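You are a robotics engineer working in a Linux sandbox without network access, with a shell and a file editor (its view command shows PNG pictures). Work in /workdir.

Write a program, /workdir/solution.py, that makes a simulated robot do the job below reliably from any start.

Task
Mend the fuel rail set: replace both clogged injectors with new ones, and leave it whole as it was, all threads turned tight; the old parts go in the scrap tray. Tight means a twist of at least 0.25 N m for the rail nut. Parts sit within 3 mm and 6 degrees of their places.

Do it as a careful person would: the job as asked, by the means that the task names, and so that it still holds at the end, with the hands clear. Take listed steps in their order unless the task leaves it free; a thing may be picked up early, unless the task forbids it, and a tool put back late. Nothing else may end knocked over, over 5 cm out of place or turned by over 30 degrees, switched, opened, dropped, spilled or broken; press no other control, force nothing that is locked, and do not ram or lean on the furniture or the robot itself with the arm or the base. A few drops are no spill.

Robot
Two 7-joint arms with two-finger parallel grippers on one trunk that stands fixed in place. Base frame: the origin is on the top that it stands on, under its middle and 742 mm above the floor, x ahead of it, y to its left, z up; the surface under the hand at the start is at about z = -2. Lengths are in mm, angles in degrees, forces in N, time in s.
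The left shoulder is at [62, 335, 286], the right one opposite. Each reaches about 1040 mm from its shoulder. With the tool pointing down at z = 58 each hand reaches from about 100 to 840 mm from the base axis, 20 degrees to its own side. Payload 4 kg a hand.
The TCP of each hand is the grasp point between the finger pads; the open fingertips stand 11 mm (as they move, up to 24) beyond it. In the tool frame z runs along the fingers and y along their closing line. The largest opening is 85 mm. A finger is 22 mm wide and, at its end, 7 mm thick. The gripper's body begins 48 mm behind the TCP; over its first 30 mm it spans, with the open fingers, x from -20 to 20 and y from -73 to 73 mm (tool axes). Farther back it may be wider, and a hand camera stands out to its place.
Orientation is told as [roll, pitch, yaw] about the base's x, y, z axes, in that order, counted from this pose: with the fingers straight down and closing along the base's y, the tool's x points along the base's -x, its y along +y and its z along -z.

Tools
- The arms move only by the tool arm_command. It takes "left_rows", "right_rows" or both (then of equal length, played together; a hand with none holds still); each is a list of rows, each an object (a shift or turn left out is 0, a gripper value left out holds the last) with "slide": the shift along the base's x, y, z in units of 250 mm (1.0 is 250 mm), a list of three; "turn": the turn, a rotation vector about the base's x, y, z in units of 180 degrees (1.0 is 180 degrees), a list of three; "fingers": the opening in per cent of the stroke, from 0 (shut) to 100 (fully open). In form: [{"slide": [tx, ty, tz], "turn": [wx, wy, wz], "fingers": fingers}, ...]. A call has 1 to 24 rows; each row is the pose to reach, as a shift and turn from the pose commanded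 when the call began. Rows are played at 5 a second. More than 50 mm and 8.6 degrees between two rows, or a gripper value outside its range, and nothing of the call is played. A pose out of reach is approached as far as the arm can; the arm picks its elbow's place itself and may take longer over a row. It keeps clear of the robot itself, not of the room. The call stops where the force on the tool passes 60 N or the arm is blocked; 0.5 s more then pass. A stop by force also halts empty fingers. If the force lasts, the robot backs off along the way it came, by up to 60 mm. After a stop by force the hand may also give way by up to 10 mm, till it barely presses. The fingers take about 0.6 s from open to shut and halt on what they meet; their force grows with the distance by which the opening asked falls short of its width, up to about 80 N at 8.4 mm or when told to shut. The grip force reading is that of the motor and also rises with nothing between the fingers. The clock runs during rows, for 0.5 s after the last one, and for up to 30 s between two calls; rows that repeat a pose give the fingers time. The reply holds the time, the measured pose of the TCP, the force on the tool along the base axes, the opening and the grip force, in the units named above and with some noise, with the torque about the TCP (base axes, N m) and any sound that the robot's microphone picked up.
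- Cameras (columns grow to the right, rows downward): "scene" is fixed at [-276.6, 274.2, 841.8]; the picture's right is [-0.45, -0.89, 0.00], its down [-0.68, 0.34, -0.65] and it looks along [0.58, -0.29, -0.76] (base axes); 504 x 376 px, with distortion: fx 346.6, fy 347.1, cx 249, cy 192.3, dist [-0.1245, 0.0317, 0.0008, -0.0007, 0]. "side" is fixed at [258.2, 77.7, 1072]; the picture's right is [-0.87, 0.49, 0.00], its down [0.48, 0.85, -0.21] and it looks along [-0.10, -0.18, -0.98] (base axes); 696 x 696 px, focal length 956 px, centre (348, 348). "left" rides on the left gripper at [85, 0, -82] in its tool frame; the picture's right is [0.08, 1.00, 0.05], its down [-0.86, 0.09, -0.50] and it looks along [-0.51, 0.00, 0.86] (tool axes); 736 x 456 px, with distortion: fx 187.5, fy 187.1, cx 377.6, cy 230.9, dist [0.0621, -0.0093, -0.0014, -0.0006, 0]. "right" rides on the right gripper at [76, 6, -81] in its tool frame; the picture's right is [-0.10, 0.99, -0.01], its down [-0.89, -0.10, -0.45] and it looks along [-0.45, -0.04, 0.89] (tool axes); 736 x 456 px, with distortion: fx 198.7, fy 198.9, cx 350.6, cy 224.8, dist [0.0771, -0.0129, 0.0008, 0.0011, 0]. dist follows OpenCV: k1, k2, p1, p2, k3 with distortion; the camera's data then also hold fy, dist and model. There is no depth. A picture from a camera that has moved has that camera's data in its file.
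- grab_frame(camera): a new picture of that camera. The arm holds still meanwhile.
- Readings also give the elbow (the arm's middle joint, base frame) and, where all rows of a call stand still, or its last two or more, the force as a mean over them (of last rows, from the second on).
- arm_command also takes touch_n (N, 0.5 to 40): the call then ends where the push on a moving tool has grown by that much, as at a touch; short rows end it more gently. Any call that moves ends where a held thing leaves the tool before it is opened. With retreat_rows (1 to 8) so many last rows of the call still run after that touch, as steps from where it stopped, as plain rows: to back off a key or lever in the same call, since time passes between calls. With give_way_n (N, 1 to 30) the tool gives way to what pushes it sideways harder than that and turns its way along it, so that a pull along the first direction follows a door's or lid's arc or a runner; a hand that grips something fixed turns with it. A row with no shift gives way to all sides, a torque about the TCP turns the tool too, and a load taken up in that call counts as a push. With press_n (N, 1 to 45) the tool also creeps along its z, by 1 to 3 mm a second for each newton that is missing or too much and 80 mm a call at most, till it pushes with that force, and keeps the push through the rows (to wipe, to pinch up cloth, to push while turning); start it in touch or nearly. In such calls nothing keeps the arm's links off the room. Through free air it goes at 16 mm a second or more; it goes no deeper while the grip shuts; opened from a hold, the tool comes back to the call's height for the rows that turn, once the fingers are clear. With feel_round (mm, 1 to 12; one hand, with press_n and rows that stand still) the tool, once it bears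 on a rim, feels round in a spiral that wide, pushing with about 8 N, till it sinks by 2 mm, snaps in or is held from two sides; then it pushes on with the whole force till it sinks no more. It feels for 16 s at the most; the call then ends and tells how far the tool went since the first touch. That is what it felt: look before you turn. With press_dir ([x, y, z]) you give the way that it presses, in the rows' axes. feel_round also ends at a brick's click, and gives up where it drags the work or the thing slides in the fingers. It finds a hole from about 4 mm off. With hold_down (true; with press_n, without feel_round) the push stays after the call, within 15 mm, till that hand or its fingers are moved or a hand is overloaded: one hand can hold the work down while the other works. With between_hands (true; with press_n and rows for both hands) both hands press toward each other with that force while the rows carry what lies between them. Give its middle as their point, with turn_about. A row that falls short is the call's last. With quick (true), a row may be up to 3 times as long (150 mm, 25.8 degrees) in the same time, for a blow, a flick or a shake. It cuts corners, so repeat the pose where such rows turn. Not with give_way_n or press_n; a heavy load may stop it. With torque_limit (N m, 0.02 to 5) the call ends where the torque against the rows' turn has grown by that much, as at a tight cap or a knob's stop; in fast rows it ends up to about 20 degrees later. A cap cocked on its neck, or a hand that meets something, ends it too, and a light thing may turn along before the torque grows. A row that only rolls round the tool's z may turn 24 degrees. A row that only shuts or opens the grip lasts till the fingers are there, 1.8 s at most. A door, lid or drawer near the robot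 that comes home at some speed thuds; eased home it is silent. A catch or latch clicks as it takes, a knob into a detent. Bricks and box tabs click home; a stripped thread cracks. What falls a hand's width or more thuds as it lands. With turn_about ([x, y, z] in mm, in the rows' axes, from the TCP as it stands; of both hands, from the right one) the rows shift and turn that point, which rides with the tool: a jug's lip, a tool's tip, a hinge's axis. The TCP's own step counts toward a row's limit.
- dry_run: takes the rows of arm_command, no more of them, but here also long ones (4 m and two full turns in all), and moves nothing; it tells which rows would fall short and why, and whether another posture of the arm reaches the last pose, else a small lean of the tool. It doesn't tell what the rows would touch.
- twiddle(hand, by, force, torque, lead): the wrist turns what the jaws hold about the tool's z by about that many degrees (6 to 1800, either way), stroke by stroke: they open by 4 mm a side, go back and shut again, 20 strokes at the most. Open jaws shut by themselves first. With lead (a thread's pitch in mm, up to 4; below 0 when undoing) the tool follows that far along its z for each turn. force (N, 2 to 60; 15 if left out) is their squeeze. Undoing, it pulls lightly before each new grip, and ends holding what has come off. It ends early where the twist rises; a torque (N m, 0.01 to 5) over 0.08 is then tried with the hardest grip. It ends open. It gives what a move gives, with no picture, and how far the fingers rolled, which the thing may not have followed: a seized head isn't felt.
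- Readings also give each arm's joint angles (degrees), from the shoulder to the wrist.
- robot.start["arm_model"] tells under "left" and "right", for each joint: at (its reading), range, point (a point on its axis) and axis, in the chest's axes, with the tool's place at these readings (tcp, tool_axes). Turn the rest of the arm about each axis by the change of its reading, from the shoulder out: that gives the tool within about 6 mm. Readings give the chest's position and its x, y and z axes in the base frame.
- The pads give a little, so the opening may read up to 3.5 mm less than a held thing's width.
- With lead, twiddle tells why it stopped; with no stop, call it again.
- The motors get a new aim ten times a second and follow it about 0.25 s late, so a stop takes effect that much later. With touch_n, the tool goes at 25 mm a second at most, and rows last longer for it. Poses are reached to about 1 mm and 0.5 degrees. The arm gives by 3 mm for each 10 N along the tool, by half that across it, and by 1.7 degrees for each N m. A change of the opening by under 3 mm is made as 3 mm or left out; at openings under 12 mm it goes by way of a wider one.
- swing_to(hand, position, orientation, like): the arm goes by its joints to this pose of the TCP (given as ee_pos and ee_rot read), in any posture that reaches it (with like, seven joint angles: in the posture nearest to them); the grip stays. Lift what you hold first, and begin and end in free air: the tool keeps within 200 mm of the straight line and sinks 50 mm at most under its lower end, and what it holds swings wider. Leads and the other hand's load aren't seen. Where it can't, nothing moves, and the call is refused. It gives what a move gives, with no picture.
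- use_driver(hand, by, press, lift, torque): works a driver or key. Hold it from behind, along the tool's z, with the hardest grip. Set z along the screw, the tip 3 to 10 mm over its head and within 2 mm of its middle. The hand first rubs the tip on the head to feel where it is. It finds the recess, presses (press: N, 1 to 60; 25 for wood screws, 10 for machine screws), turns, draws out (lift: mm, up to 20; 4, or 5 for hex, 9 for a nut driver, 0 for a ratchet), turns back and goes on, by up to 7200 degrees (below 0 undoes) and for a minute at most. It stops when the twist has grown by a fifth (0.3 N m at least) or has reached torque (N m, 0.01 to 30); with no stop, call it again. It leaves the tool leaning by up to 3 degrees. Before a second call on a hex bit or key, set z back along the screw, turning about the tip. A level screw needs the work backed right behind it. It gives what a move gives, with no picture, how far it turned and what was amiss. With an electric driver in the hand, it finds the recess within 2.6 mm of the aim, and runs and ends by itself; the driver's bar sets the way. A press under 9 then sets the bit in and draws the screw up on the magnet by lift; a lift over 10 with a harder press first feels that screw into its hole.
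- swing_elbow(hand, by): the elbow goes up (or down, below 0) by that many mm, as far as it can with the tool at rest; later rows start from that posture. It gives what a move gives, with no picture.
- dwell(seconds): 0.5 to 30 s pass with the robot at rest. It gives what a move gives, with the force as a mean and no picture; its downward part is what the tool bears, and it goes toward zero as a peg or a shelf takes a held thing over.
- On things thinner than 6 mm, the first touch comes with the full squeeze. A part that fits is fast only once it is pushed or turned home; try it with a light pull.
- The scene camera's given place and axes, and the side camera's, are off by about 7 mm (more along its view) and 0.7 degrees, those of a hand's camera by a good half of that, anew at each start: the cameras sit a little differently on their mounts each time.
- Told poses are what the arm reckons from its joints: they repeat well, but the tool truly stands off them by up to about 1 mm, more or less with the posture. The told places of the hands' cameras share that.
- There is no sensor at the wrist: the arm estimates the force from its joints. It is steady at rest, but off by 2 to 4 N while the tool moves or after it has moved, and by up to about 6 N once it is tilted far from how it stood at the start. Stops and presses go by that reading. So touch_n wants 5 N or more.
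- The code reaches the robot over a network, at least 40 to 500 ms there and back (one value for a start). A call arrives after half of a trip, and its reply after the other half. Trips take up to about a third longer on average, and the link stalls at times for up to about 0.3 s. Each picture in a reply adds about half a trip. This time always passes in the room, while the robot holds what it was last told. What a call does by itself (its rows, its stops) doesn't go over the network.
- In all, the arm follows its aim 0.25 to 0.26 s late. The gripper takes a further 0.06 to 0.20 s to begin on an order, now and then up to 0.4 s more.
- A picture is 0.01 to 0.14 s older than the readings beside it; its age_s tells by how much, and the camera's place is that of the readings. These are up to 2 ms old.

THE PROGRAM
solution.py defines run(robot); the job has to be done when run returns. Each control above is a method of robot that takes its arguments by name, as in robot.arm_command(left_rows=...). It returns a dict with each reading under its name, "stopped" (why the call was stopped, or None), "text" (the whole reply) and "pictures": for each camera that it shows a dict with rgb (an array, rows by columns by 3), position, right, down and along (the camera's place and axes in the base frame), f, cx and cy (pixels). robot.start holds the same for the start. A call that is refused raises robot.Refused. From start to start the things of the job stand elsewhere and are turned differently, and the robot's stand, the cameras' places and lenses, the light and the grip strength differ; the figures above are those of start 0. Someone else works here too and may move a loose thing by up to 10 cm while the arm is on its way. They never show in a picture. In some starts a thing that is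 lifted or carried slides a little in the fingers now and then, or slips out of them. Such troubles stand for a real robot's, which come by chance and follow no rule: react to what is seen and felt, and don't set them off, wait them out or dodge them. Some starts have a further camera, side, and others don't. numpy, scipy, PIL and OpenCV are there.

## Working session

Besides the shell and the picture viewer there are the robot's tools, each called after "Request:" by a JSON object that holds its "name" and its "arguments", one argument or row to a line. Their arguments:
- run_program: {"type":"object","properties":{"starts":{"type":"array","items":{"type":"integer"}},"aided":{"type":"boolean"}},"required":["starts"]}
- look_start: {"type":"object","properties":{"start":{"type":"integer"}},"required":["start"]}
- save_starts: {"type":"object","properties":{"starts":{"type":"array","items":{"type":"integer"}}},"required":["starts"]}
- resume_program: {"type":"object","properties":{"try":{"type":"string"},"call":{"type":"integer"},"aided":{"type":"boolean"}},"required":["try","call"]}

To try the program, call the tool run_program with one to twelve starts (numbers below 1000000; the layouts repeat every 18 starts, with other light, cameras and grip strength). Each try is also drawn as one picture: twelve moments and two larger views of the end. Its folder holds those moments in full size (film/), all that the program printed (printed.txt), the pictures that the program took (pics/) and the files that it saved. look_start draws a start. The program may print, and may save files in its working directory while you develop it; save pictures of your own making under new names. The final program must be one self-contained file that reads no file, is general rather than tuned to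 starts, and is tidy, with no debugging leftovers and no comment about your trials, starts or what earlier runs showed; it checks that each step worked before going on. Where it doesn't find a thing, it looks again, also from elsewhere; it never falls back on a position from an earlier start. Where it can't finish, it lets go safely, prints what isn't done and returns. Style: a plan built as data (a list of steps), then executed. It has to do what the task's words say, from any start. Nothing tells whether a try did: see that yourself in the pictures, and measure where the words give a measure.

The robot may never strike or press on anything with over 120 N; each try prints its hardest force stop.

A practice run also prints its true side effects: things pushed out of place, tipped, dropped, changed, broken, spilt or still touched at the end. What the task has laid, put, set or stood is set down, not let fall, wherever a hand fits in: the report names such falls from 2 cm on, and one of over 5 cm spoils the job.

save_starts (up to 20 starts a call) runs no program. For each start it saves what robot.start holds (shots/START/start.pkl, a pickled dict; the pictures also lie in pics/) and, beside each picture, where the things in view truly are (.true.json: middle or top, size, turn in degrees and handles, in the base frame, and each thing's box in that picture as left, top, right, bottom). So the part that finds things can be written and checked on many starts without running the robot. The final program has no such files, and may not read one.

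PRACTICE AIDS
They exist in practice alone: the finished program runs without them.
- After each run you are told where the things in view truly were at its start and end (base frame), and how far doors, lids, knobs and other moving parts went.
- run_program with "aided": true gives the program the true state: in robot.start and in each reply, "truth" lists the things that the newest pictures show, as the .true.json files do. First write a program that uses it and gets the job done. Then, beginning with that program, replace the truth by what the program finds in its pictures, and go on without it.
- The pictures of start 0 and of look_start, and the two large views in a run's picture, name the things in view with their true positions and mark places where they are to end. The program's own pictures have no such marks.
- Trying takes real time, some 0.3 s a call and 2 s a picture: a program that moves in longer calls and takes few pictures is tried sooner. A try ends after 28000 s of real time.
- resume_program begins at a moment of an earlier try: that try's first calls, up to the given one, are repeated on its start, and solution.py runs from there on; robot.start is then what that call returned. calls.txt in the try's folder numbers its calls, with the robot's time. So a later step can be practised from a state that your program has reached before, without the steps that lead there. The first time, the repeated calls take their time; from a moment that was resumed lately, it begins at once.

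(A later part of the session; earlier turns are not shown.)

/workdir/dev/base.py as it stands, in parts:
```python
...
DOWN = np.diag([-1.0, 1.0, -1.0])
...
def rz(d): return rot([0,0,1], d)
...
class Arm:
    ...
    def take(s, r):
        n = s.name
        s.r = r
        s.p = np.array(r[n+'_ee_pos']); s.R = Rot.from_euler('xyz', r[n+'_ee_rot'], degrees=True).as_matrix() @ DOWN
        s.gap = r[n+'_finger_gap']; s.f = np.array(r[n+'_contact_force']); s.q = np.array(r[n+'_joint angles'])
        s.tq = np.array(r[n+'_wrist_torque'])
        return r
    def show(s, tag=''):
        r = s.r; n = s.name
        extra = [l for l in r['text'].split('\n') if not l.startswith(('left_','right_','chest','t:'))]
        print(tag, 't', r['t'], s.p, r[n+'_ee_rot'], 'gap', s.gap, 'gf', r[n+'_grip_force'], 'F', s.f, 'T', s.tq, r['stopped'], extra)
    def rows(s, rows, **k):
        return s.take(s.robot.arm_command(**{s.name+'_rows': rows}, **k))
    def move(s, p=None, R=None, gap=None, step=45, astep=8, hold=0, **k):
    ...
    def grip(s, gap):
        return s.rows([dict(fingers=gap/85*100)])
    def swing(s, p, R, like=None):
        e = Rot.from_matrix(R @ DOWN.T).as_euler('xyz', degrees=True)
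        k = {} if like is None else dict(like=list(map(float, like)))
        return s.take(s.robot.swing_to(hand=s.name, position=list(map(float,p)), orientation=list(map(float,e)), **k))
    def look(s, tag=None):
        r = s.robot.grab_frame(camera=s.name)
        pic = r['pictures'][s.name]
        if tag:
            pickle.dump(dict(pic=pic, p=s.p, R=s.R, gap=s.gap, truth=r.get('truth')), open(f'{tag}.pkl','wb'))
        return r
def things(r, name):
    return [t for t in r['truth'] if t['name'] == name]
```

View /workdir/v/a.jpg

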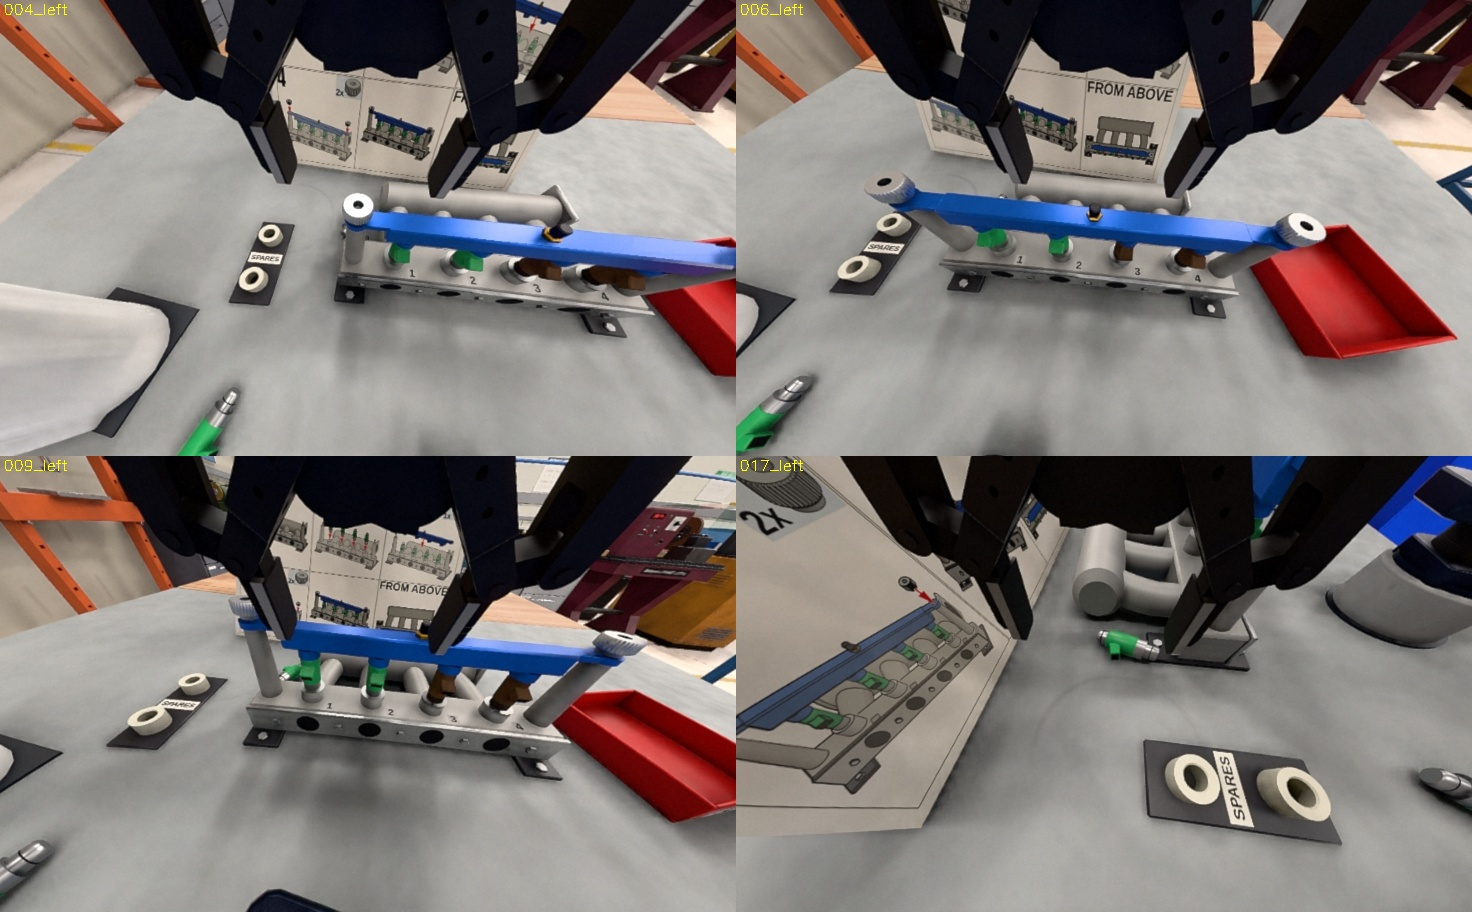

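View /workdir/v/b.jpg

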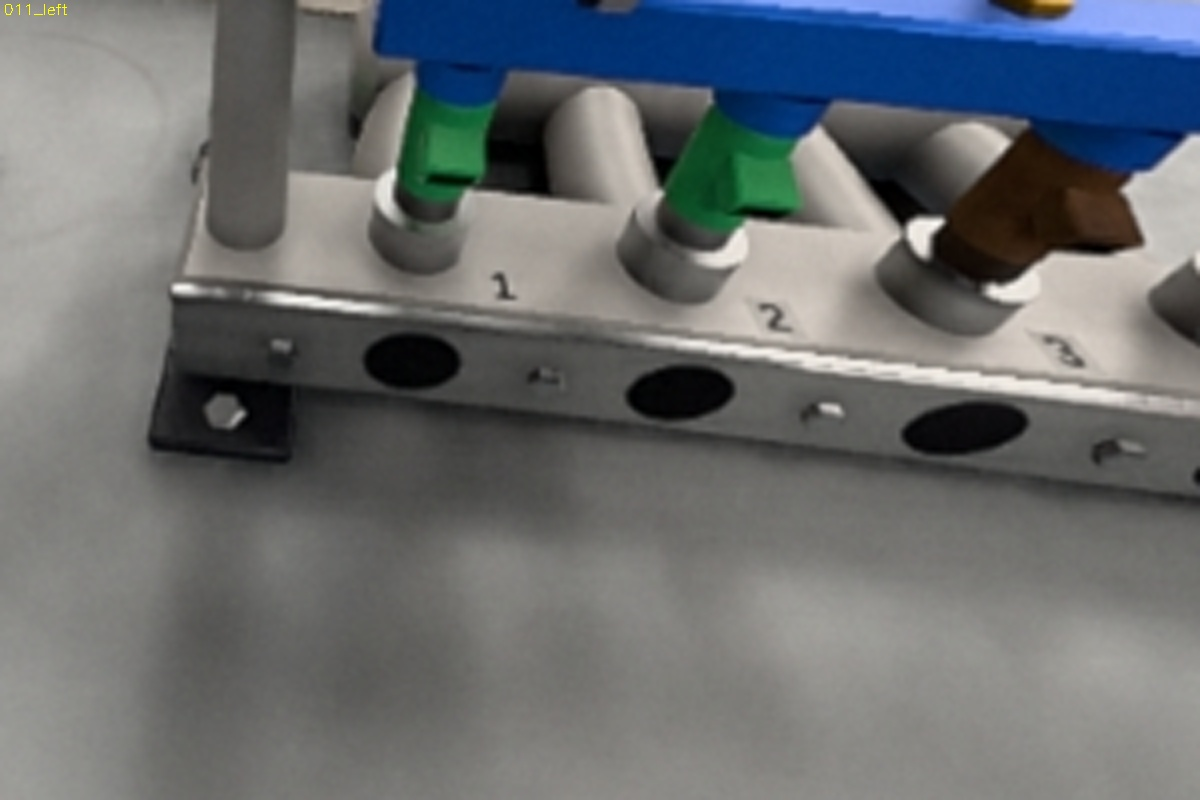

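```bash
cd /workdir; cat > dev/e2.py <<'EOF'
def run(robot):
    L = Arm(robot,'left'); Rr = Arm(robot,'right')
    L.swing([210, 124, 230], rz(-80)@DOWN, like=[40,5,-20,120,0,50,-150]); L.show('a'); print(L.q)
    L.move([210, 124, 180], gap=40); L.look('a')
    L.move([210, 124, 152], hold=1); L.show('b'); L.look('b')
    for i in range(3):
        r = L.take(robot.twiddle(hand='left', by=-1800, force=40, lead=-1.5)); L.show('tw'); print(r['text'])
        r = L.look(f'c{i}'); print(things(r,'rail nut'))
        if L.gap < 28: break
    L.move(L.p+[0,0,30], step=10); L.show('up'); r = L.look('d'); print(things(r,'rail nut'))
EOF
cat dev/base.py dev/e2.py > solution.py
```

```text
(no output)
```

Request:
{"name": "run_program", "arguments": {
  "starts": [0],
  "aided": true
}}

```text
start 0: the program ran to its end; ended at 179 s after 13 calls; force stops 0; side effects: inj nut is still touched; picture: runs/003_start0/film.png
truly, at the start (base frame, mm): fuel rail middle [235.0, -24.0, 115.0], turned -80.0 degrees; port injector middle [214.0, 76.0, 72.0], turned -80.0 degrees; port injector middle [225.0, 9.0, 72.0], turned -80.0 degrees; port injector middle [279.0, 148.0, 8.0], turned 57.0 degrees; port injector middle [33.0, 201.0, 8.0], turned 75.0 degrees; rail nut middle [210.0, 124.0, 133.0], turned -71.0 degrees; rail nut middle [261.0, -173.0, 132.0], turned -149.0 degrees; clogged injector middle [236.0, -59.0, 72.0], turned -80.0 degrees; clogged injector middle [248.0, -127.0, 72.0], turned -80.0 degrees; scrap tray inside top [292.0, -315.0, 2.0], turned 113.0 degrees; leaflet middle [484.0, 116.0, 128.0], turned -84.0 degrees; scrap tray middle [292.0, -315.0, 16.0], turned -67.0 degrees
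truly, at the end (base frame, mm): fuel rail middle [235.0, -24.0, 115.0], turned -80.0 degrees; port injector middle [214.0, 76.0, 72.0], turned -80.0 degrees; port injector middle [225.0, 9.0, 72.0], turned -80.0 degrees; port injector middle [279.0, 148.0, 8.0], turned 57.0 degrees; port injector middle [33.0, 201.0, 8.0], turned 75.0 degrees; rail nut middle [210.0, 124.0, 174.0], turned 112.0 degrees; rail nut middle [261.0, -173.0, 132.0], turned -149.0 degrees; clogged injector middle [236.0, -59.0, 72.0], turned -80.0 degrees; clogged injector middle [248.0, -127.0, 72.0], turned -80.0 degrees; scrap tray inside top [292.0, -315.0, 2.0], turned 113.0 degrees; leaflet middle [484.0, 116.0, 128.0], turned -84.0 degrees; scrap tray middle [292.0, -315.0, 16.0], turned -67.0 degrees
_pos: [465.4, -400.1, 352.0]
right_ee_rot: [-0.2, 0.1, 0.0]
right_contact_force: [-0.2, 0.4, -0.2]
right_mean force: [-0.18, 0.34, -0.23]
right_wrist_torque: [-0.06, -0.04, 0.0]
right_finger_gap: 85.3
right_grip_force: 0.1
right_joint angles: [38.5, 23.2, 73.0, 84.1, -22.0, 88.8, -146.5]
right_elbow: [200.1, -231.2, 670.0]
chest position: [-0.0, 0.1, 285.6]
chest axes: [[1.0, 0.0, 0.0], [0.0, 1.0, 0.0], [0.0, 0.0, 1.0]]
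fingers rolled: -720.0
strokes: 5
[{'name': 'rail nut', 'centre': [210.0, 124.0, 138.0], 'size': [24.0, 24.0, 14.0], 'yaw': -67.0, 'tilt': 0, 'foot_top_z': [131.0, 145.0]}, {'name': 'rail nut', 'centre': [261.0, -173.0, 132.0], 'size': [24.0, 24.0, 14.0], 'yaw': -149.0, 'tilt': 0, 'foot_top_z': [125.0, 139.0]}]
tw t 177.4 [209.6 125.3 163.9] [0.1, -0.5, -80.5] gap 23.1 gf 79.3 F [-0.1 -0.2  0.5] T [-0.11  0.1  -0.15] it has come off its thread and is still held ['fingers rolled: -180.0', 'strokes: 2', 'stopped: it has come off its thread and is still held']
t: 177.4
left_ee_pos: [209.6, 125.3, 163.9]
left_ee_rot: [0.1, -0.5, -80.5]
left_contact_force: [-0.1, -0.2, 0.5]
left_wrist_torque: [-0.11, 0.1, -0.15]
left_finger_gap: 23.1
left_grip_force: 79.3
left_joint angles: [46.3, 5.5, -7.7, 132.0, 1.0, 42.1, -154.1]
left_elbow: [90.9, 305.1, 705.2]
right_ee_pos: [465.4, -400.1, 352.0]
right_ee_rot: [-0.2, 0.1, 0.0]
right_contact_force: [-0.2, 0.3, -0.3]
right_wrist_torque: [-0.04, -0.04, 0.0]
right_finger_gap: 85.3
right_grip_force: 0.0
right_joint angles: [38.5, 23.2, 73.0, 84.1, -22.0, 88.8, -146.5]
right_elbow: [200.1, -231.2, 670.0]
chest position: [-0.0, 0.1, 285.6]
chest axes: [[1.0, 0.0, 0.0], [0.0, 1.0, 0.0], [0.0, 0.0, 1.0]]
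fingers rolled: -180.0
strokes: 2
stopped: it has come off its thread and is still held
[{'name': 'rail nut', 'centre': [210.0, 124.0, 144.0], 'size': [24.0, 24.0, 14.0], 'yaw': 112.0, 'tilt': 1, 'foot_top_z': [137.0, 151.0]}, {'name': 'rail nut', 'centre': [261.0, -173.0, 132.0], 'size': [24.0, 24.0, 14.0], 'yaw': -149.0, 'tilt': 0, 'foot_top_z': [125.0, 139.0]}]
up t 178.8 [209.4 125.5 193.8] [0.1, -0.4, -80.5] gap 23.1 gf 80.2 F [-1.1 -0.7  0. ] T [ 0.07 -0.11 -0.11] None ["left joints allow a turn about the tool's z of: [330.0, -20.0]"]
[{'name': 'rail nut', 'centre': [210.0, 124.0, 174.0], 'size': [24.0, 24.0, 14.0], 'yaw': 112.0, 'tilt': 1, 'foot_top_z': [167.0, 181.0]}, {'name': 'rail nut', 'centre': [261.0, -173.0, 132.0], 'size': [24.0, 24.0, 14.0], 'yaw': -149.0, 'tilt': 0, 'foot_top_z': [125.0, 139.0]}]
```

```bash
cd /workdir; grep -v '^right\|^chest' $(ls -d runs/* | tail -1)/printed.txt
```

```text
a t 15.3 [210.1 123.7 230.5] [0.1, -0.2, -80.3] gap 85.3 gf 0.1 F [1.4 0.6 0.2] T [-0.14  0.23 -0.09] None []
[  36.4   -1.3  -16.8  123.2   -0.5   57.8 -152.6]
b t 18.0 [210.4 123.4 152. ] [0.0, 0.1, -80.1] gap 40.3 gf 0.0 F [ 1.3 -0.7  0.3] T [-0.01  0.19  0.01] None ["left joints allow a turn about the tool's z of: [360.0, -20.0]"]
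tw t 87.5 [210.  124.9 154.7] [-0.3, 0.5, -80.2] gap 34.8 gf 0.1 F [ 1.  -0.3 -0.5] T [ 0.    0.25 -0.06] None ['fingers rolled: -720.0', 'strokes: 5']
t: 87.5
left_ee_pos: [210.0, 124.9, 154.7]
left_ee_rot: [-0.3, 0.5, -80.2]
left_contact_force: [1.0, -0.3, -0.5]
left_mean force: [0.98, -0.35, -0.51]
left_wrist_torque: [0.0, 0.25, -0.06]
left_finger_gap: 34.8
left_grip_force: 0.1
left_joint angles: [45.8, 7.6, -8.5, 132.0, 1.6, 41.1, -155.3]
left_elbow: [101.9, 294.8, 702.9]
fingers rolled: -720.0
strokes: 5
[{'name': 'rail nut', 'centre': [210.0, 124.0, 136.0], 'size': [24.0, 24.0, 14.0], 'yaw': -69.0, 'tilt': 0, 'foot_top_z': [128.0, 143.0]}, {'name': 'rail nut', 'centre': [261.0, -173.0, 132.0], 'size': [24.0, 24.0, 14.0], 'yaw': -149.0, 'tilt': 0, 'foot_top_z': [125.0, 139.0]}]
tw t 158.2 [209.9 123.8 157.9] [0.0, -0.4, -80.4] gap 34.8 gf 0.1 F [-0.4 -0.6 -0.1] T [-0.03  0.03 -0.07] None ['fingers rolled: -720.0', 'strokes: 5']
t: 158.2
left_ee_pos: [209.9, 123.8, 157.9]
left_ee_rot: [0.0, -0.4, -80.4]
left_contact_force: [-0.4, -0.6, -0.1]
left_mean force: [-0.45, -0.7, -0.13]
left_wrist_torque: [-0.03, 0.03, -0.07]
left_finger_gap: 34.8
left_grip_force: 0.1
left_joint angles: [47.1, 6.6, -6.9, 132.3, 1.0, 40.8, -154.4]
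left_elbow: [96.0, 299.0, 703.9]
fingers rolled: -720.0
strokes: 5
[{'name': 'rail nut', 'centre': [210.0, 124.0, 138.0], 'size': [24.0, 24.0, 14.0], 'yaw': -67.0, 'tilt': 0, 'foot_top_z': [131.0, 145.0]}, {'name': 'rail nut', 'centre': [261.0, -173.0, 132.0], 'size': [24.0, 24.0, 14.0], 'yaw': -149.0, 'tilt': 0, 'foot_top_z': [125.0, 139.0]}]
tw t 177.4 [209.6 125.3 163.9] [0.1, -0.5, -80.5] gap 23.1 gf 79.3 F [-0.1 -0.2  0.5] T [-0.11  0.1  -0.15] it has come off its thread and is still held ['fingers rolled: -180.0', 'strokes: 2', 'stopped: it has come off its thread and is still held']
t: 177.4
left_ee_pos: [209.6, 125.3, 163.9]
left_ee_rot: [0.1, -0.5, -80.5]
left_contact_force: [-0.1, -0.2, 0.5]
left_wrist_torque: [-0.11, 0.1, -0.15]
left_finger_gap: 23.1
left_grip_force: 79.3
left_joint angles: [46.3, 5.5, -7.7, 132.0, 1.0, 42.1, -154.1]
left_elbow: [90.9, 305.1, 705.2]
fingers rolled: -180.0
strokes: 2
stopped: it has come off its thread and is still held
[{'name': 'rail nut', 'centre': [210.0, 124.0, 144.0], 'size': [24.0, 24.0, 14.0], 'yaw': 112.0, 'tilt': 1, 'foot_top_z': [137.0, 151.0]}, {'name': 'rail nut', 'centre': [261.0, -173.0, 132.0], 'size': [24.0, 24.0, 14.0], 'yaw': -149.0, 'tilt': 0, 'foot_top_z': [125.0, 139.0]}]
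up t 178.8 [209.4 125.5 193.8] [0.1, -0.4, -80.5] gap 23.1 gf 80.2 F [-1.1 -0.7  0. ] T [ 0.07 -0.11 -0.11] None ["left joints allow a turn about the tool's z of: [330.0, -20.0]"]
[{'name': 'rail nut', 'centre': [210.0, 124.0, 174.0], 'size': [24.0, 24.0, 14.0], 'yaw': 112.0, 'tilt': 1, 'foot_top_z': [167.0, 181.0]}, {'name': 'rail nut', 'centre': [261.0, -173.0, 132.0], 'size': [24.0, 24.0, 14.0], 'yaw': -149.0, 'tilt': 0, 'foot_top_z': [125.0, 139.0]}]
```

```bash
cd /workdir; cat >> dev/base.py <<'EOF'
import builtins
_log = open('log.txt','w')
def print(*a, **k):
    builtins.print(*a, file=_log, flush=True)
def tr(r, name):
    return [(t['centre'], t['yaw'], t['tilt']) for t in r['truth'] if name in t['name']]
EOF
cat > dev/e3.py <<'EOF'
def run(robot):
    L = Arm(robot,'left'); Rr = Arm(robot,'right')
    L.look('a')
    L.move([230, 160, 200]); L.look('b')
    L.move([330, 250, 200], rz(-40)@DOWN); L.show('over'); print(L.q)
    L.move([330, 250, 40]); L.show('over2')
    L.move([330, 250, 15], step=2, touch_n=6); L.show('down')
    L.grip(45); L.show('open'); 
    L.move([330, 250, 80]); r = L.look('c'); print(tr(r,'nut'))
    L.move([300, 280, 300])
    Rr.swing([261, -173, 230], rz(0)@DOWN, like=[-40,5,20,120,0,50,150]); Rr.show('a'); print(Rr.q)
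    Rr.move([261, -173, 180], gap=40); Rr.look('d')
    Rr.move([261, -173, 151], hold=1); Rr.show('b'); Rr.look('e')
    print(Rr.q)
    def roll(by, dz=0, **k):
        n = int(np.ceil(abs(by)/24))
        ax = Rr.R[:,2]
        Rr.rows([dict(turn=list(ax*by*(i+1)/n/180), slide=[0,0,dz*(i+1)/n/250]) for i in range(n)], **k); Rr.show('roll'); print(Rr.q)
    roll(60)
    for i in range(2):
        Rr.grip(0); Rr.show('grip')
        roll(-240, 240/360*1.25)
        Rr.grip(34); Rr.show('open')
        r = Rr.look(); print(tr(r,'nut'))
        roll(240)
    for i in range(3):
        r = Rr.take(robot.twiddle(hand='right', by=-1800, force=40, lead=-1.25)); Rr.show('tw')
        if Rr.gap < 28: break
    Rr.move(Rr.p+[0,0,30], step=10); Rr.show('up'); r = Rr.look('f'); print(tr(r,'nut'))
    Rr.move([150, -150, 200]); Rr.show('over'); print(Rr.q)
    Rr.move([420, -230, 200]); Rr.show('over'); print(Rr.q)
    Rr.move([420, -230, 40]); Rr.show('over2')
    Rr.move([420, -230, 15], step=2, touch_n=6); Rr.show('down')
    Rr.grip(45); Rr.show('open'); 
    Rr.move([420, -230, 80]); r = Rr.look('g'); print(tr(r,'nut'))
    Rr.move([380, -230, 250])
    Rr.move([261, -173, 180], rz(10)@DOWN); Rr.look('h'); Rr.show('h'); print(Rr.q)
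EOF
cat dev/base.py dev/e3.py > solution.py
```

```text
(no output)
```

Request:
{"name": "resume_program", "arguments": {
  "try": "003_start0",
  "call": 12,
  "aided": true
}}

```text
start 0: the program ran to its end; ended at 501 s after 135 calls; force stops 0; side effects: none; picture: runs/004_start0/film.png
truly, at the start (base frame, mm): fuel rail middle [235.0, -24.0, 115.0], turned -80.0 degrees; port injector middle [214.0, 76.0, 72.0], turned -80.0 degrees; port injector middle [225.0, 9.0, 72.0], turned -80.0 degrees; port injector middle [279.0, 148.0, 8.0], turned 57.0 degrees; port injector middle [33.0, 201.0, 8.0], turned 75.0 degrees; rail nut middle [210.0, 124.0, 133.0], turned -71.0 degrees; rail nut middle [261.0, -173.0, 132.0], turned -149.0 degrees; clogged injector middle [236.0, -59.0, 72.0], turned -80.0 degrees; clogged injector middle [248.0, -127.0, 72.0], turned -80.0 degrees; scrap tray inside top [292.0, -315.0, 2.0], turned 113.0 degrees; leaflet middle [484.0, 116.0, 128.0], turned -84.0 degrees; scrap tray middle [292.0, -315.0, 16.0], turned -67.0 degrees
truly, at the end (base frame, mm): fuel rail middle [235.0, -24.0, 115.0], turned -80.0 degrees; port injector middle [214.0, 76.0, 72.0], turned -80.0 degrees; port injector middle [225.0, 9.0, 72.0], turned -80.0 degrees; port injector middle [279.0, 148.0, 8.0], turned 57.0 degrees; port injector middle [33.0, 201.0, 8.0], turned 75.0 degrees; rail nut middle [332.0, 249.0, 5.0], turned 153.0 degrees; rail nut middle [377.0, -236.0, 5.0], turned 162.0 degrees; clogged injector middle [236.0, -59.0, 72.0], turned -80.0 degrees; clogged injector middle [248.0, -127.0, 72.0], turned -80.0 degrees; scrap tray inside top [292.0, -315.0, 2.0], turned 113.0 degrees;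 scrap tray middle [292.0, -315.0, 16.0], turned -67.0 degrees; leaflet middle [484.0, 116.0, 128.0], turned -84.0 degrees
```

```bash
cd /workdir; cat $(ls -d runs/* | tail -1)/log.txt | sed 's/joints allow a turn about the tool.s z of//'
```

```text
over t 181.9 [329.9 250.6 199.8] [0.0, 0.2, -39.8] gap 23.1 gf 79.6 F [ 0.8 -0.5 -0.8] T [-0.1   0.2  -0.15] None ["left : [330.0, -20.0]"]
[  26.1    4.7   10.7  123.9   -1.1   51.7 -155. ]
over2 t 183.3 [329.2 249.9  40.1] [0.0, 0.2, -39.9] gap 23.1 gf 80.0 F [-1.2 -0.8  0.7] T [-0.06 -0.15 -0.04] None ["left : [360.0, -90.0]"]
down t 186.1 [330.4 249.4  25.2] [0.0, 0.1, -39.9] gap 23.1 gf 79.3 F [1.3 0.8 1.1] T [-0.29  0.23 -0.05] stopped in row 11 (left hand): the force on the tool changed by as much as was asked; the commanded pose now lies on the row's line, as far along as the tool got ["left : [360.0, -90.0]", "stopped in row 11 (left hand): the force on the tool changed by as much as was asked; the commanded pose now lies on the row's line, as far along as the tool got"]
open t 187.3 [330.4 249.4  25.2] [0.0, 0.2, -39.9] gap 44.7 gf 0.0 F [1.2 0.9 0.8] T [-0.3   0.22 -0.04] None ["left : [360.0, -90.0]"]
[([332.0, 249.0, 5.0], 153.0, 0), ([261.0, -173.0, 132.0], -149.0, 0)]
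a t 205.4 [ 261.2 -172.7  230. ] [0.1, 0.2, 0.0] gap 85.3 gf 0.0 F [-0.5 -0.6 -0.6] T [ 0.05 -0.04 -0.03] None []
[ 21.4  -1.1 -15.7 123.1  -0.6  58.  143.2]
b t 208.1 [ 260.3 -173.   151.2] [-0.2, 0.0, 0.0] gap 40.3 gf 0.1 F [-0.5  0.6 -1. ] T [-0.03 -0.08 -0.06] None ["right : [330.0, -40.0]"]
[ 23.1   8.3 -16.5 132.5   3.9  39.8 137.6]
roll t 209.8 [ 260.8 -173.1  151.2] [-0.1, 0.0, -60.0] gap 40.3 gf 0.0 F [-1.   0.7  1.2] T [ 0.   -0.19  0.06] None ["right : [360.0, -90.0]"]
[ 57.9   7.4  22.6 133.5  -4.4  39.8  87.9]
grip t 211.0 [ 260.7 -173.2  151.1] [-0.1, 0.0, -60.0] gap 23.7 gf 80.3 F [-1.2  0.5  1.1] T [ 0.01 -0.18  0.07] None ["right : [360.0, -90.0]"]
roll t 215.7 [ 261.7 -173.1  152.1] [-0.5, -0.2, 137.0] gap 23.7 gf 79.6 F [ 2.5 -0.3 -0.6] T [ 0.05 -0.13 -0.05] None ['right hand out of reach, approached as far as the arm can: row 9 (row 9: joint 6, 7 at its end (1 is at the shoulder); short by 1.0 mm and 19.0 degrees)', "right : [360.0, 0.0]"]
[   0.5   87.3 -132.1  132.    57.4  117.7  175.3]
open t 216.7 [ 259.5 -173.1  151.8] [0.1, -0.2, 137.4] gap 34.3 gf 0.1 F [-0.9  1.  -1.1] T [-0.14  0.02 -0.06] None ["right : [360.0, 0.0]"]
[([332.0, 249.0, 5.0], 153.0, 0), ([261.0, -173.0, 132.0], 48.0, 0)]
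roll t 220.6 [ 259.4 -172.8  151.5] [-0.1, 0.2, -102.8] gap 34.3 gf 0.1 F [-1.9  1.2 -0.4] T [-0.06 -0.2   0.  ] None ["right : [220.0, -240.0]"]
[ 19.4   8.3 -20.4 132.6   4.3  39.6  34.3]
grip t 221.8 [ 261.3 -173.   151.5] [0.2, 0.3, -102.9] gap 23.7 gf 79.5 F [ 2.3  0.2 -1.7] T [-0.08 -0.29  0.01] None ["right : [220.0, -240.0]"]
roll t 225.6 [ 261.9 -173.1  152.6] [-0.7, 0.1, 137.1] gap 23.7 gf 79.8 F [ 5.1 -0.5  0.8] T [-0.23 -0.06 -0.09] None ["right : [360.0, 0.0]"]
[   0.3   86.7 -131.8  132.2   57.5  117.2  175.5]
open t 227.0 [ 261.9 -173.1  152.5] [-0.7, 0.1, 137.2] gap 34.3 gf 0.1 F [-0.6  0.9  0.1] T [-0.19  0.01 -0.1 ] None ["right : [360.0, 0.0]"]
[([332.0, 249.0, 5.0], 153.0, 0), ([261.0, -173.0, 133.0], -71.0, 0)]
roll t 230.8 [ 259.6 -172.3  152.3] [0.5, 0.2, -102.9] gap 34.3 gf 0.0 F [-1.5  0.5 -1.4] T [-0.05 -0.09 -0.05] None ["right : [220.0, -240.0]"]
[ 21.6   7.8 -18.4 132.8   4.3  39.4  33.9]
tw t 293.3 [ 261.9 -172.7  156.7] [-0.2, -0.7, 117.3] gap 35.1 gf 0.0 F [-0.3  0.7 -0.6] T [-0.11  0.03  0.  ] None ['fingers rolled: -760.0', 'strokes: 5']
tw t 362.4 [ 262.2 -173.   159.9] [0.8, -0.2, 107.5] gap 35.1 gf 0.1 F [-1.7  1.7 -1.5] T [-0.15 -0.12 -0.1 ] None ['fingers rolled: -710.0', 'strokes: 5']
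tw t 381.5 [ 262.1 -172.6  165.6] [0.6, -0.3, 107.5] gap 23.1 gf 79.7 F [-1.5  0.3 -1.5] T [-0.02 -0.1   0.  ] it has come off its thread and is still held ['fingers rolled: -180.0', 'strokes: 2', 'stopped: it has come off its thread and is still held']
up t 382.7 [ 262.  -173.1  196.2] [0.6, -0.3, 107.5] gap 23.1 gf 79.8 F [-1.5  1.9 -1.5] T [-0.28 -0.13 -0.05] None ["right : [360.0, -20.0]"]
[([332.0, 249.0, 5.0], 153.0, 0), ([260.0, -173.0, 174.0], 148.0, 2)]
over t 384.2 [ 150.  -149.6  199.5] [0.7, -0.3, 107.6] gap 23.1 gf 80.3 F [-1.2  0.9 -1.6] T [-0.08 -0.13  0.  ] None ["right : [360.0, -60.0]"]
[  -2.6   51.6 -118.6  133.    43.7   80.8  150.7]
over t 386.1 [ 344.3 -207.8  199.8] [0.6, -0.2, 107.4] gap 23.1 gf 79.6 F [-2.1  0.1 -0.5] T [-0.01 -0.12 -0.07] None ['right hand out of reach, approached as far as the arm can: row 6 (row 6: joint 6, 7 at its end (1 is at the shoulder); short by 39.0 mm and 0.0 degrees)', "right : [360.0, 0.0]"]
[ -16.5   80.8 -128.2  117.8   60.6  117.5  175.4]
over2 t 386.9 [ 347.4 -208.1  189.4] [0.4, 0.0, 107.4] gap 23.1 gf 79.5 F [-1.1  1.2 -1.3] T [-0.14  0.   -0.05] None ['right hand out of reach, approached as far as the arm can: row 1 (row 1: joint 6, 7 at its end (1 is at the shoulder); short by 34.0 mm and 0.0 degrees)', "right : [360.0, 0.0]"]
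down t 494.5 [ 380.9 -239.    40.7] [0.1, 4.5, 98.4] gap 23.1 gf 80.0 F [ 0.3  1.1 -0.9] T [0.   0.14 0.05] None ['right hand out of reach, approached as far as the arm can: row 2 (row 2: joint 6, 7 at its end (1 is at the shoulder); short by 4.0 mm and 1.0 degrees)', "right : [360.0, 0.0]"]
open t 495.6 [ 381.  -239.    40.7] [0.1, 4.5, 98.4] gap 44.7 gf 0.4 F [ 0.3  1.1 -0.6] T [-0.02  0.14  0.05] None ["right : [360.0, 0.0]"]
[([332.0, 249.0, 5.0], 153.0, 0), ([377.0, -236.0, 5.0], 162.0, 0)]
h t 500.8 [ 259.9 -172.6  180.3] [-0.2, -0.2, 9.8] gap 44.7 gf 0.0 F [-1.4  1.5 -1.5] T [-0.04 -0.06  0.02] None ["right : [320.0, -120.0]"]
[ -23.5   47.6 -103.5  128.4   48.6   73.8   85.9]
```

```bash
cd /workdir
cat > dev/kin0.py <<'EOF'
import pickle, numpy as np
from scipy.spatial.transform import Rotation as Rot
s=pickle.load(open('shots/0/start.pkl','rb'))
def fk(name,q,s=s):
    m=s['arm_model'][name]; c=np.array(s['chest position'])
    R=np.eye(3); t=np.zeros(3); P=[]; A=[]
    for i in range(7):
        a=np.array(m['axis'][i]); a/=np.linalg.norm(a); p=np.array(m['point'][i])
        P.append(R@p+t+c); A.append(R@a)
        Ri=Rot.from_rotvec(a*np.radians(q[i]-m['at'][i])).as_matrix()
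        t=t+R@(p-Ri@p); R=R@Ri
    return np.array(P),np.array(A),R@np.array(m['tcp'])+t+c,R@np.array(m['tool_axes']).T
def swivel(P):
    S=np.array([60,P[0][1],285.6]); W=P[5]; E=P[3]
    u=(W-S)/np.linalg.norm(W-S); up=np.array([0,0,1.])-u*u[2]; up/=np.linalg.norm(up); side=np.cross(up,u)
    return np.degrees(np.arctan2((E-S)@side,(E-S)@up)), np.linalg.norm(W-S)
if __name__=='__main__':
    np.set_printoptions(precision=1,suppress=True,linewidth=200)
    for n in ('left','right'):
        P,A,p,R=fk(n,np.zeros(7)); print(np.c_[P,A],p,R)
    for n,q in [('left',[28.7, 0.3, -20.1, 102.1, 0.1, 77.8, 121.1]),('left',[ 31.6,5.4,-23.3,129.7,2.8,45.4,113.1]),('left',[45.1,23.,-24.6,106.9,11.7,52.7,94.8]),('left',[87.5,17.9,-0.5,123.3,29.1,45.2,60.2]),('left',[86.,8.9,-1.4,137.2,31.4,41.3,57.3]),('left',[150.9,-57.8,64.9,127.,50.3,88.,155.5]),('left',[2.6,-3.1,-28.,144.9,-2.2,37.8,151.1]),('left',[26.1,4.7,10.7,123.9,-1.1,51.7,-155.]),
      ('right',[23.1,8.3,-16.5,132.5,3.9,39.8,137.6]),('right',[57.9,7.4,22.6,133.5,-4.4,39.8,87.9]),('right',[19.4,8.3,-20.4,132.6,4.3,39.6,34.3]),('right',[-23.5,47.6,-103.5,128.4,48.6,73.8,85.9])]:
        P,A,p,R=fk(n,q); print(n,q,p,np.array(swivel(P)))
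    for i in range(18):
        t=pickle.load(open(f'shots/{i}/start.pkl','rb'))
        print(i,*[(np.array(t[n+'_joint angles']).round().astype(int).tolist(),round(swivel(fk(n,t[n+'_joint angles'])[0])[0])) for n in ('left','right')])
EOF
python3 dev/kin0.py
```

```text
[[  60.   330.1  157.3    0.     0.    -1. ]
 [  60.   335.4  285.6    0.     1.     0. ]
 [  60.   341.8  496.    -0.    -0.     1. ]
 [  60.   335.5  706.4   -0.     1.    -0. ]
 [  59.9  329.1  914.9   -0.     0.     1. ]
 [  60.   328.9 1020.8   -0.     1.    -0. ]
 [  59.9  328.8 1188.3   -0.     0.     1. ]] [  59.9  328.8 1330.3] [[-1.  0. -0.]
 [-0. -1.  0.]
 [-0.  0.  1.]]
[[  60.  -329.9  157.3    0.     0.     1. ]
 [  60.  -335.2  285.6   -0.     1.     0. ]
 [  60.  -341.7  496.    -0.     0.    -1. ]
 [  59.9 -335.3  706.4    0.     1.     0. ]
 [  59.9 -329.   914.8   -0.    -0.    -1. ]
 [  59.9 -328.8 1020.7    0.     1.     0. ]
 [  59.9 -328.6 1188.2   -0.     0.    -1. ]] [  59.9 -328.6 1330.2] [[-1. -0.  0.]
 [ 0. -1. -0.]
 [ 0. -0.  1.]]
left [28.7, 0.3, -20.1, 102.1, 0.1, 77.8, 121.1] [259.3 100.3 329.5] [  1.1 466.9]
left [31.6, 5.4, -23.3, 129.7, 2.8, 45.4, 113.1] [210.7 124.  174.7] [  3.6 323.5]
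left [45.1, 23.0, -24.6, 106.9, 11.7, 52.7, 94.8] [235.6 -23.9 174.5] [ 11.5 442.8]
left [87.5, 17.9, -0.5, 123.3, 29.1, 45.2, 60.2] [176.2  20.8 150.5] [  1.3 361.3]
left [86.0, 8.9, -1.4, 137.2, 31.4, 41.3, 57.3] [174.8 110.1 149.7] [  1.3 285.6]
left [150.9, -57.8, 64.9, 127.0, 50.3, 88.0, 155.5] [290.7 190.1 199.4] [ 78.9 349.4]
left [2.6, -3.1, -28.0, 144.9, -2.2, 37.8, 151.1] [201.  239.3 147.8] [ -1.4 239.8]
left [26.1, 4.7, 10.7, 123.9, -1.1, 51.7, -155.0] [329.5 250.6 199.6] [ -0.1 359.8]
right [23.1, 8.3, -16.5, 132.5, 3.9, 39.8, 137.6] [ 260.  -173.3  150.7] [ -3.8 309.2]
right [57.9, 7.4, 22.6, 133.5, -4.4, 39.8, 87.9] [ 261.4 -173.2  151. ] [  2.5 309.6]
right [19.4, 8.3, -20.4, 132.6, 4.3, 39.6, 34.3] [ 259.4 -172.7  151.2] [ -4.4 308.1]
right [-23.5, 47.6, -103.5, 128.4, 48.6, 73.8, 85.9] [ 259.7 -172.8  179.7] [-62.8 325.8]
0 ([26, 12, -17, 81, 4, 87, 138], 6) ([38, 23, 73, 84, -22, 89, -146], 31)
1 ([29, -1, 1, 88, 0, 93, 152], 1) ([17, 8, -21, 86, 3, 86, 142], -5)
2 ([116, -28, 74, 100, 27, 89, 135], 43) ([37, 12, -3, 76, 1, 92, 140], -2)
3 ([75, -7, 42, 88, 5, 97, 148], 9) ([29, 9, -9, 74, 1, 98, 142], -4)
4 ([-52, 43, -100, 93, 42, 95, 133], 63) ([17, 10, -24, 84, 4, 87, 139], -7)
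5 ([14, 11, 37, 85, -7, 86, -157], -9) ([28, 25, -12, 63, 5, 93, 141], -8)
6 ([-23, 28, -59, 79, 24, 86, 146], 31) ([12, 5, -24, 82, 2, 93, 145], -5)
7 ([13, 2, -18, 94, 1, 84, 149], 2) ([-23, 22, -67, 83, 21, 88, 137], -29)
8 ([43, 31, 4, 50, -2, 99, 140], 0) ([19, 19, 57, 80, -16, 90, -143], 22)
9 ([94, -21, 62, 96, 19, 94, 148], 35) ([36, 16, -8, 82, 2, 82, 136], -4)
10 ([35, 30, -10, 52, 5, 98, 137], 8) ([50, 11, 83, 88, -11, 90, -147], 18)
11 ([24, 12, -18, 87, 4, 81, 137], 7) ([82, -11, 46, 94, 8, 94, 144], -15)
12 ([-6, 4, -21, 89, 2, 87, 164], 3) ([38, 10, -1, 79, 0, 91, 142], -2)
13 ([17, 3, -16, 88, 1, 89, 147], 3) ([-21, 22, -64, 84, 20, 87, 137], -28)
14 ([24, 37, -16, 47, 10, 96, 144], 14) ([32, 20, 67, 88, -19, 84, -145], 25)
15 ([21, 11, -20, 81, 4, 89, 139], 7) ([-37, 20, -76, 88, 20, 87, 140], -29)
16 ([28, 0, -2, 86, 0, 94, 151], 1) ([28, 8, -9, 79, 1, 93, 143], -3)
17 ([32, 28, -11, 51, 5, 102, 140], 9) ([5, 10, 42, 81, -7, 91, -144], 9)
```

Request:
{"name": "save_starts", "arguments": {
  "starts": [18,31,1010,500005]
}}

```text
shots/18: start.pkl, pics/000_scene.true.json, pics/000_right.true.json, pics/000_left.true.json, pics/000_side.true.json
shots/31: start.pkl, pics/000_scene.true.json, pics/000_right.true.json, pics/000_left.true.json, pics/000_side.true.json
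shots/1010: start.pkl, pics/000_scene.true.json, pics/000_right.true.json, pics/000_left.true.json, pics/000_side.true.json
shots/500005: start.pkl, pics/000_scene.true.json, pics/000_right.true.json, pics/000_left.true.json, pics/000_side.true.json
```

```bash
cd /workdir; cat > dev/truth.py <<'EOF'
import json,pickle,glob
def truth(i):
    seen={}
    for f in glob.glob(f'/workdir/shots/{i}/pics/*.true.json'):
        for t in json.load(open(f))['things']:
            seen[(t['name'],tuple(t.get('centre',t.get('top'))))]=t
    return [seen[k] for k in sorted(seen)]
def start(i): return pickle.load(open(f'/workdir/shots/{i}/start.pkl','rb'))
EOF
python3 -c "
import sys; sys.path.insert(0,'dev')
from truth import *
for i in (18,31,1010,500005):
    s=start(i)
    print('==',i,i%18,list(s['pictures']),s['left_ee_pos'],s['pictures']['scene']['position'])
    print([(t['name'][:6],t['centre'],t['size'][0],t['yaw']) for t in truth(i) if 'centre' in t and (t['name']!='port injector' or t['centre'][2]<50)])
"
```

```text
== 18 0 ['scene', 'right', 'left', 'side'] [539.6, 62.0, 316.8] [ 993.6 -329.4  662.7]
[('clogge', [236.0, -59.0, 72.0], 19.0, -80.0), ('clogge', [248.0, -127.0, 72.0], 19.0, -80.0), ('fuel r', [235.0, -24.0, 115.0], 323.0, -80.0), ('leafle', [484.0, 116.0, 128.0], 412.0, -84.0), ('leafle', [822.0, 104.0, 128.0], 412.0, 83.0), ('port i', [33.0, 204.0, 8.0], 19.0, 77.0), ('port i', [276.0, 146.0, 8.0], 19.0, 43.0), ('rail n', [210.0, 124.0, 133.0], 24.0, -71.0), ('rail n', [261.0, -173.0, 132.0], 24.0, -149.0), ('scrap ', [292.0, -315.0, 16.0], 136.0, -67.0)]
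== 31 13 ['scene', 'right', 'left', 'side'] [342.0, 156.5, 425.6] [-110.9 -409.   838. ]
[('clogge', [262.0, -40.0, 71.0], 19.0, -93.0), ('clogge', [269.0, 99.0, 71.0], 19.0, -93.0), ('fuel r', [272.0, 64.0, 115.0], 327.0, -93.0), ('leafle', [540.0, 55.0, 127.0], 412.0, -102.0), ('port i', [323.0, 132.0, 28.0], 19.0, 129.0), ('port i', [372.0, 233.0, 9.0], 19.0, -41.0), ('rail n', [264.0, -88.0, 131.0], 24.0, -93.0), ('rail n', [280.0, 217.0, 133.0], 24.0, -170.0), ('scrap ', [236.0, -234.0, 16.0], 138.0, -92.0)]
== 1010 2 ['scene', 'right', 'left', 'side'] [384.5, 252.8, 380.3] [-384.  -365.8  660.5]
[('clogge', [249.0, -7.0, 68.0], 19.0, -103.0), ('clogge', [265.0, 58.0, 68.0], 19.0, -103.0), ('fuel r', [277.0, 90.0, 110.0], 315.0, -103.0), ('leafle', [539.0, 126.0, 137.0], 447.0, -98.0), ('port i', [340.0, 393.0, 5.0], 19.0, 38.0), ('port i', [425.0, 419.0, 5.0], 19.0, 80.0), ('rail n', [243.0, -54.0, 126.0], 23.0, -103.0), ('rail n', [310.0, 233.0, 127.0], 23.0, 19.0), ('scrap ', [219.0, -198.0, 13.0], 137.0, -86.0)]
== 500005 1 ['scene', 'right', 'left', 'side'] [313.8, 208.1, 390.2] [130.  697.6 586.8]
[('clogge', [198.0, 185.0, 63.0], 19.0, -84.0), ('clogge', [213.0, 49.0, 63.0], 19.0, -84.0), ('fuel r', [214.0, 83.0, 107.0], 321.0, -84.0), ('leafle', [501.0, 135.0, 121.0], 413.0, -74.0), ('port i', [150.0, 166.0, -1.0], 19.0, 65.0), ('port i', [294.0, 261.0, -1.0], 19.0, 97.0), ('rail n', [197.0, 232.0, 125.0], 24.0, -16.0), ('rail n', [231.0, -66.0, 123.0], 24.0, 34.0), ('scrap ', [255.0, -200.0, 8.0], 130.0, -69.0)]
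```

```bash
cd /workdir; cat > dev/e4.py <<'EOF'
def run(robot):
    L = Arm(robot,'left'); Rr = Arm(robot,'right')
    def both(lr, rr, **k):
        r = robot.arm_command(left_rows=lr, right_rows=rr, **k); L.take(r); Rr.take(r); return r
    def rollrows(A, by, to):
        n = int(np.ceil(abs(by)/24))
        d = np.array(to) - A.p
        return [dict(turn=[0,0,by*(i+1)/n/180], slide=list(d*(i+1)/n/250)) for i in range(n)]
    L.move([210, 124, 230], rz(0)@DOWN, gap=40); L.show('a'); print(L.q)
    Rr.rows(rollrows(Rr, 120, Rr.p)); Rr.show('r'); print(Rr.q)
    Rr.move([261, -173, 230], gap=40); Rr.show('a'); print(Rr.q)
    L.rows(rollrows(L, (L.q[6]-130), L.p)); print(L.q)
    Rr.rows(rollrows(Rr, (-130-Rr.q[6]), Rr.p)); print(Rr.q)
    pl = np.array([210,124,152.]); pr = np.array([261,-173,151.])
    L.move(pl); Rr.move(pr)
    for i in range(8):
        both([dict(fingers=0)],[dict(fingers=0)])
        pl[2] += 260/360*1.25; pr[2] += 260/360*1.25
        try:
            both(rollrows(L,260,pl+[0,0,3]), rollrows(Rr,260,pr+[0,0,3])); L.show('L'); Rr.show('R'); print(L.q, Rr.q)
        except robot.Refused as e:
            print('refused', e); return
        if i == 7: break
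        both([dict(fingers=40)],[dict(fingers=40)]); L.show('Lo'); Rr.show('Ro')
        both(rollrows(L,-260,pl), rollrows(Rr,-260,pr))
    L.look('a_l'); Rr.look('a_r')
    L.move(pl+[0,0,25], step=10); Rr.move(pr+[0,0,25], step=10); L.show('L'); Rr.show('R')
    L.look('b_l'); r=Rr.look('b_r'); print(tr(r,'nut'))
    L.move([300, 280, 200], rz(90)@DOWN); L.move([300, 290, 35]); print(L.q)
    L.move([300, 290, 15], step=2, touch_n=6); L.show('down'); L.grip(45); L.move([300, 290, 250])
    Rr.move([440, -300, 200], rz(-90)@DOWN); Rr.move([440, -300, 35]); print(Rr.q)
    Rr.move([440, -300, 15], step=2, touch_n=6); Rr.show('down'); Rr.grip(45); Rr.move([440, -300, 80]); r=Rr.look('c_r'); print(tr(r,'nut')); Rr.move([440, -300, 220])
    Rr.move([261, -173, 180], rz(0)@DOWN); Rr.look('d_r'); Rr.show('h'); print(Rr.q)
    Rr.move([235.5, -24.5, 190], rz(-80)@DOWN, gap=50); Rr.look('e_r'); Rr.show('h'); print(Rr.q)
EOF
cat dev/base.py dev/e4.py > solution.py
```

```text
(no output)
```

Request:
{"name": "run_program", "arguments": {
  "starts": [0],
  "aided": true
}}

```text
start 0: the program ran to its end; ended at 131 s after 59 calls; force stops 0; side effects: none; picture: runs/006_start0/film.png
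truly, at the start (base frame, mm): fuel rail middle [235.0, -24.0, 115.0], turned -80.0 degrees; port injector middle [214.0, 76.0, 72.0], turned -80.0 degrees; port injector middle [225.0, 9.0, 72.0], turned -80.0 degrees; port injector middle [279.0, 148.0, 8.0], turned 57.0 degrees; port injector middle [33.0, 201.0, 8.0], turned 75.0 degrees; rail nut middle [210.0, 124.0, 133.0], turned -71.0 degrees; rail nut middle [261.0, -173.0, 132.0], turned -149.0 degrees; clogged injector middle [236.0, -59.0, 72.0], turned -80.0 degrees; clogged injector middle [248.0, -127.0, 72.0], turned -80.0 degrees; scrap tray inside top [292.0, -315.0, 2.0], turned 113.0 degrees; leaflet middle [484.0, 116.0, 128.0], turned -84.0 degrees; scrap tray middle [292.0, -315.0, 16.0], turned -67.0 degrees
truly, at the end (base frame, mm): fuel rail middle [235.0, -24.0, 115.0], turned -80.0 degrees; port injector middle [214.0, 76.0, 72.0], turned -80.0 degrees; port injector middle [225.0, 9.0, 72.0], turned -80.0 degrees; port injector middle [279.0, 148.0, 8.0], turned 57.0 degrees; port injector middle [33.0, 201.0, 8.0], turned 75.0 degrees; rail nut middle [301.0, 290.0, 5.0], turned 44.0 degrees; rail nut middle [439.0, -298.0, 5.0], turned 32.0 degrees; clogged injector middle [236.0, -59.0, 72.0], turned -80.0 degrees; clogged injector middle [248.0, -127.0, 72.0], turned -80.0 degrees; scrap tray inside top [292.0, -315.0, 2.0], turned 113.0 degrees; leaflet middle [484.0, 116.0, 128.0], turned -84.0 degrees; scrap tray middle [292.0, -315.0, 16.0], turned -67.0 degrees
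```

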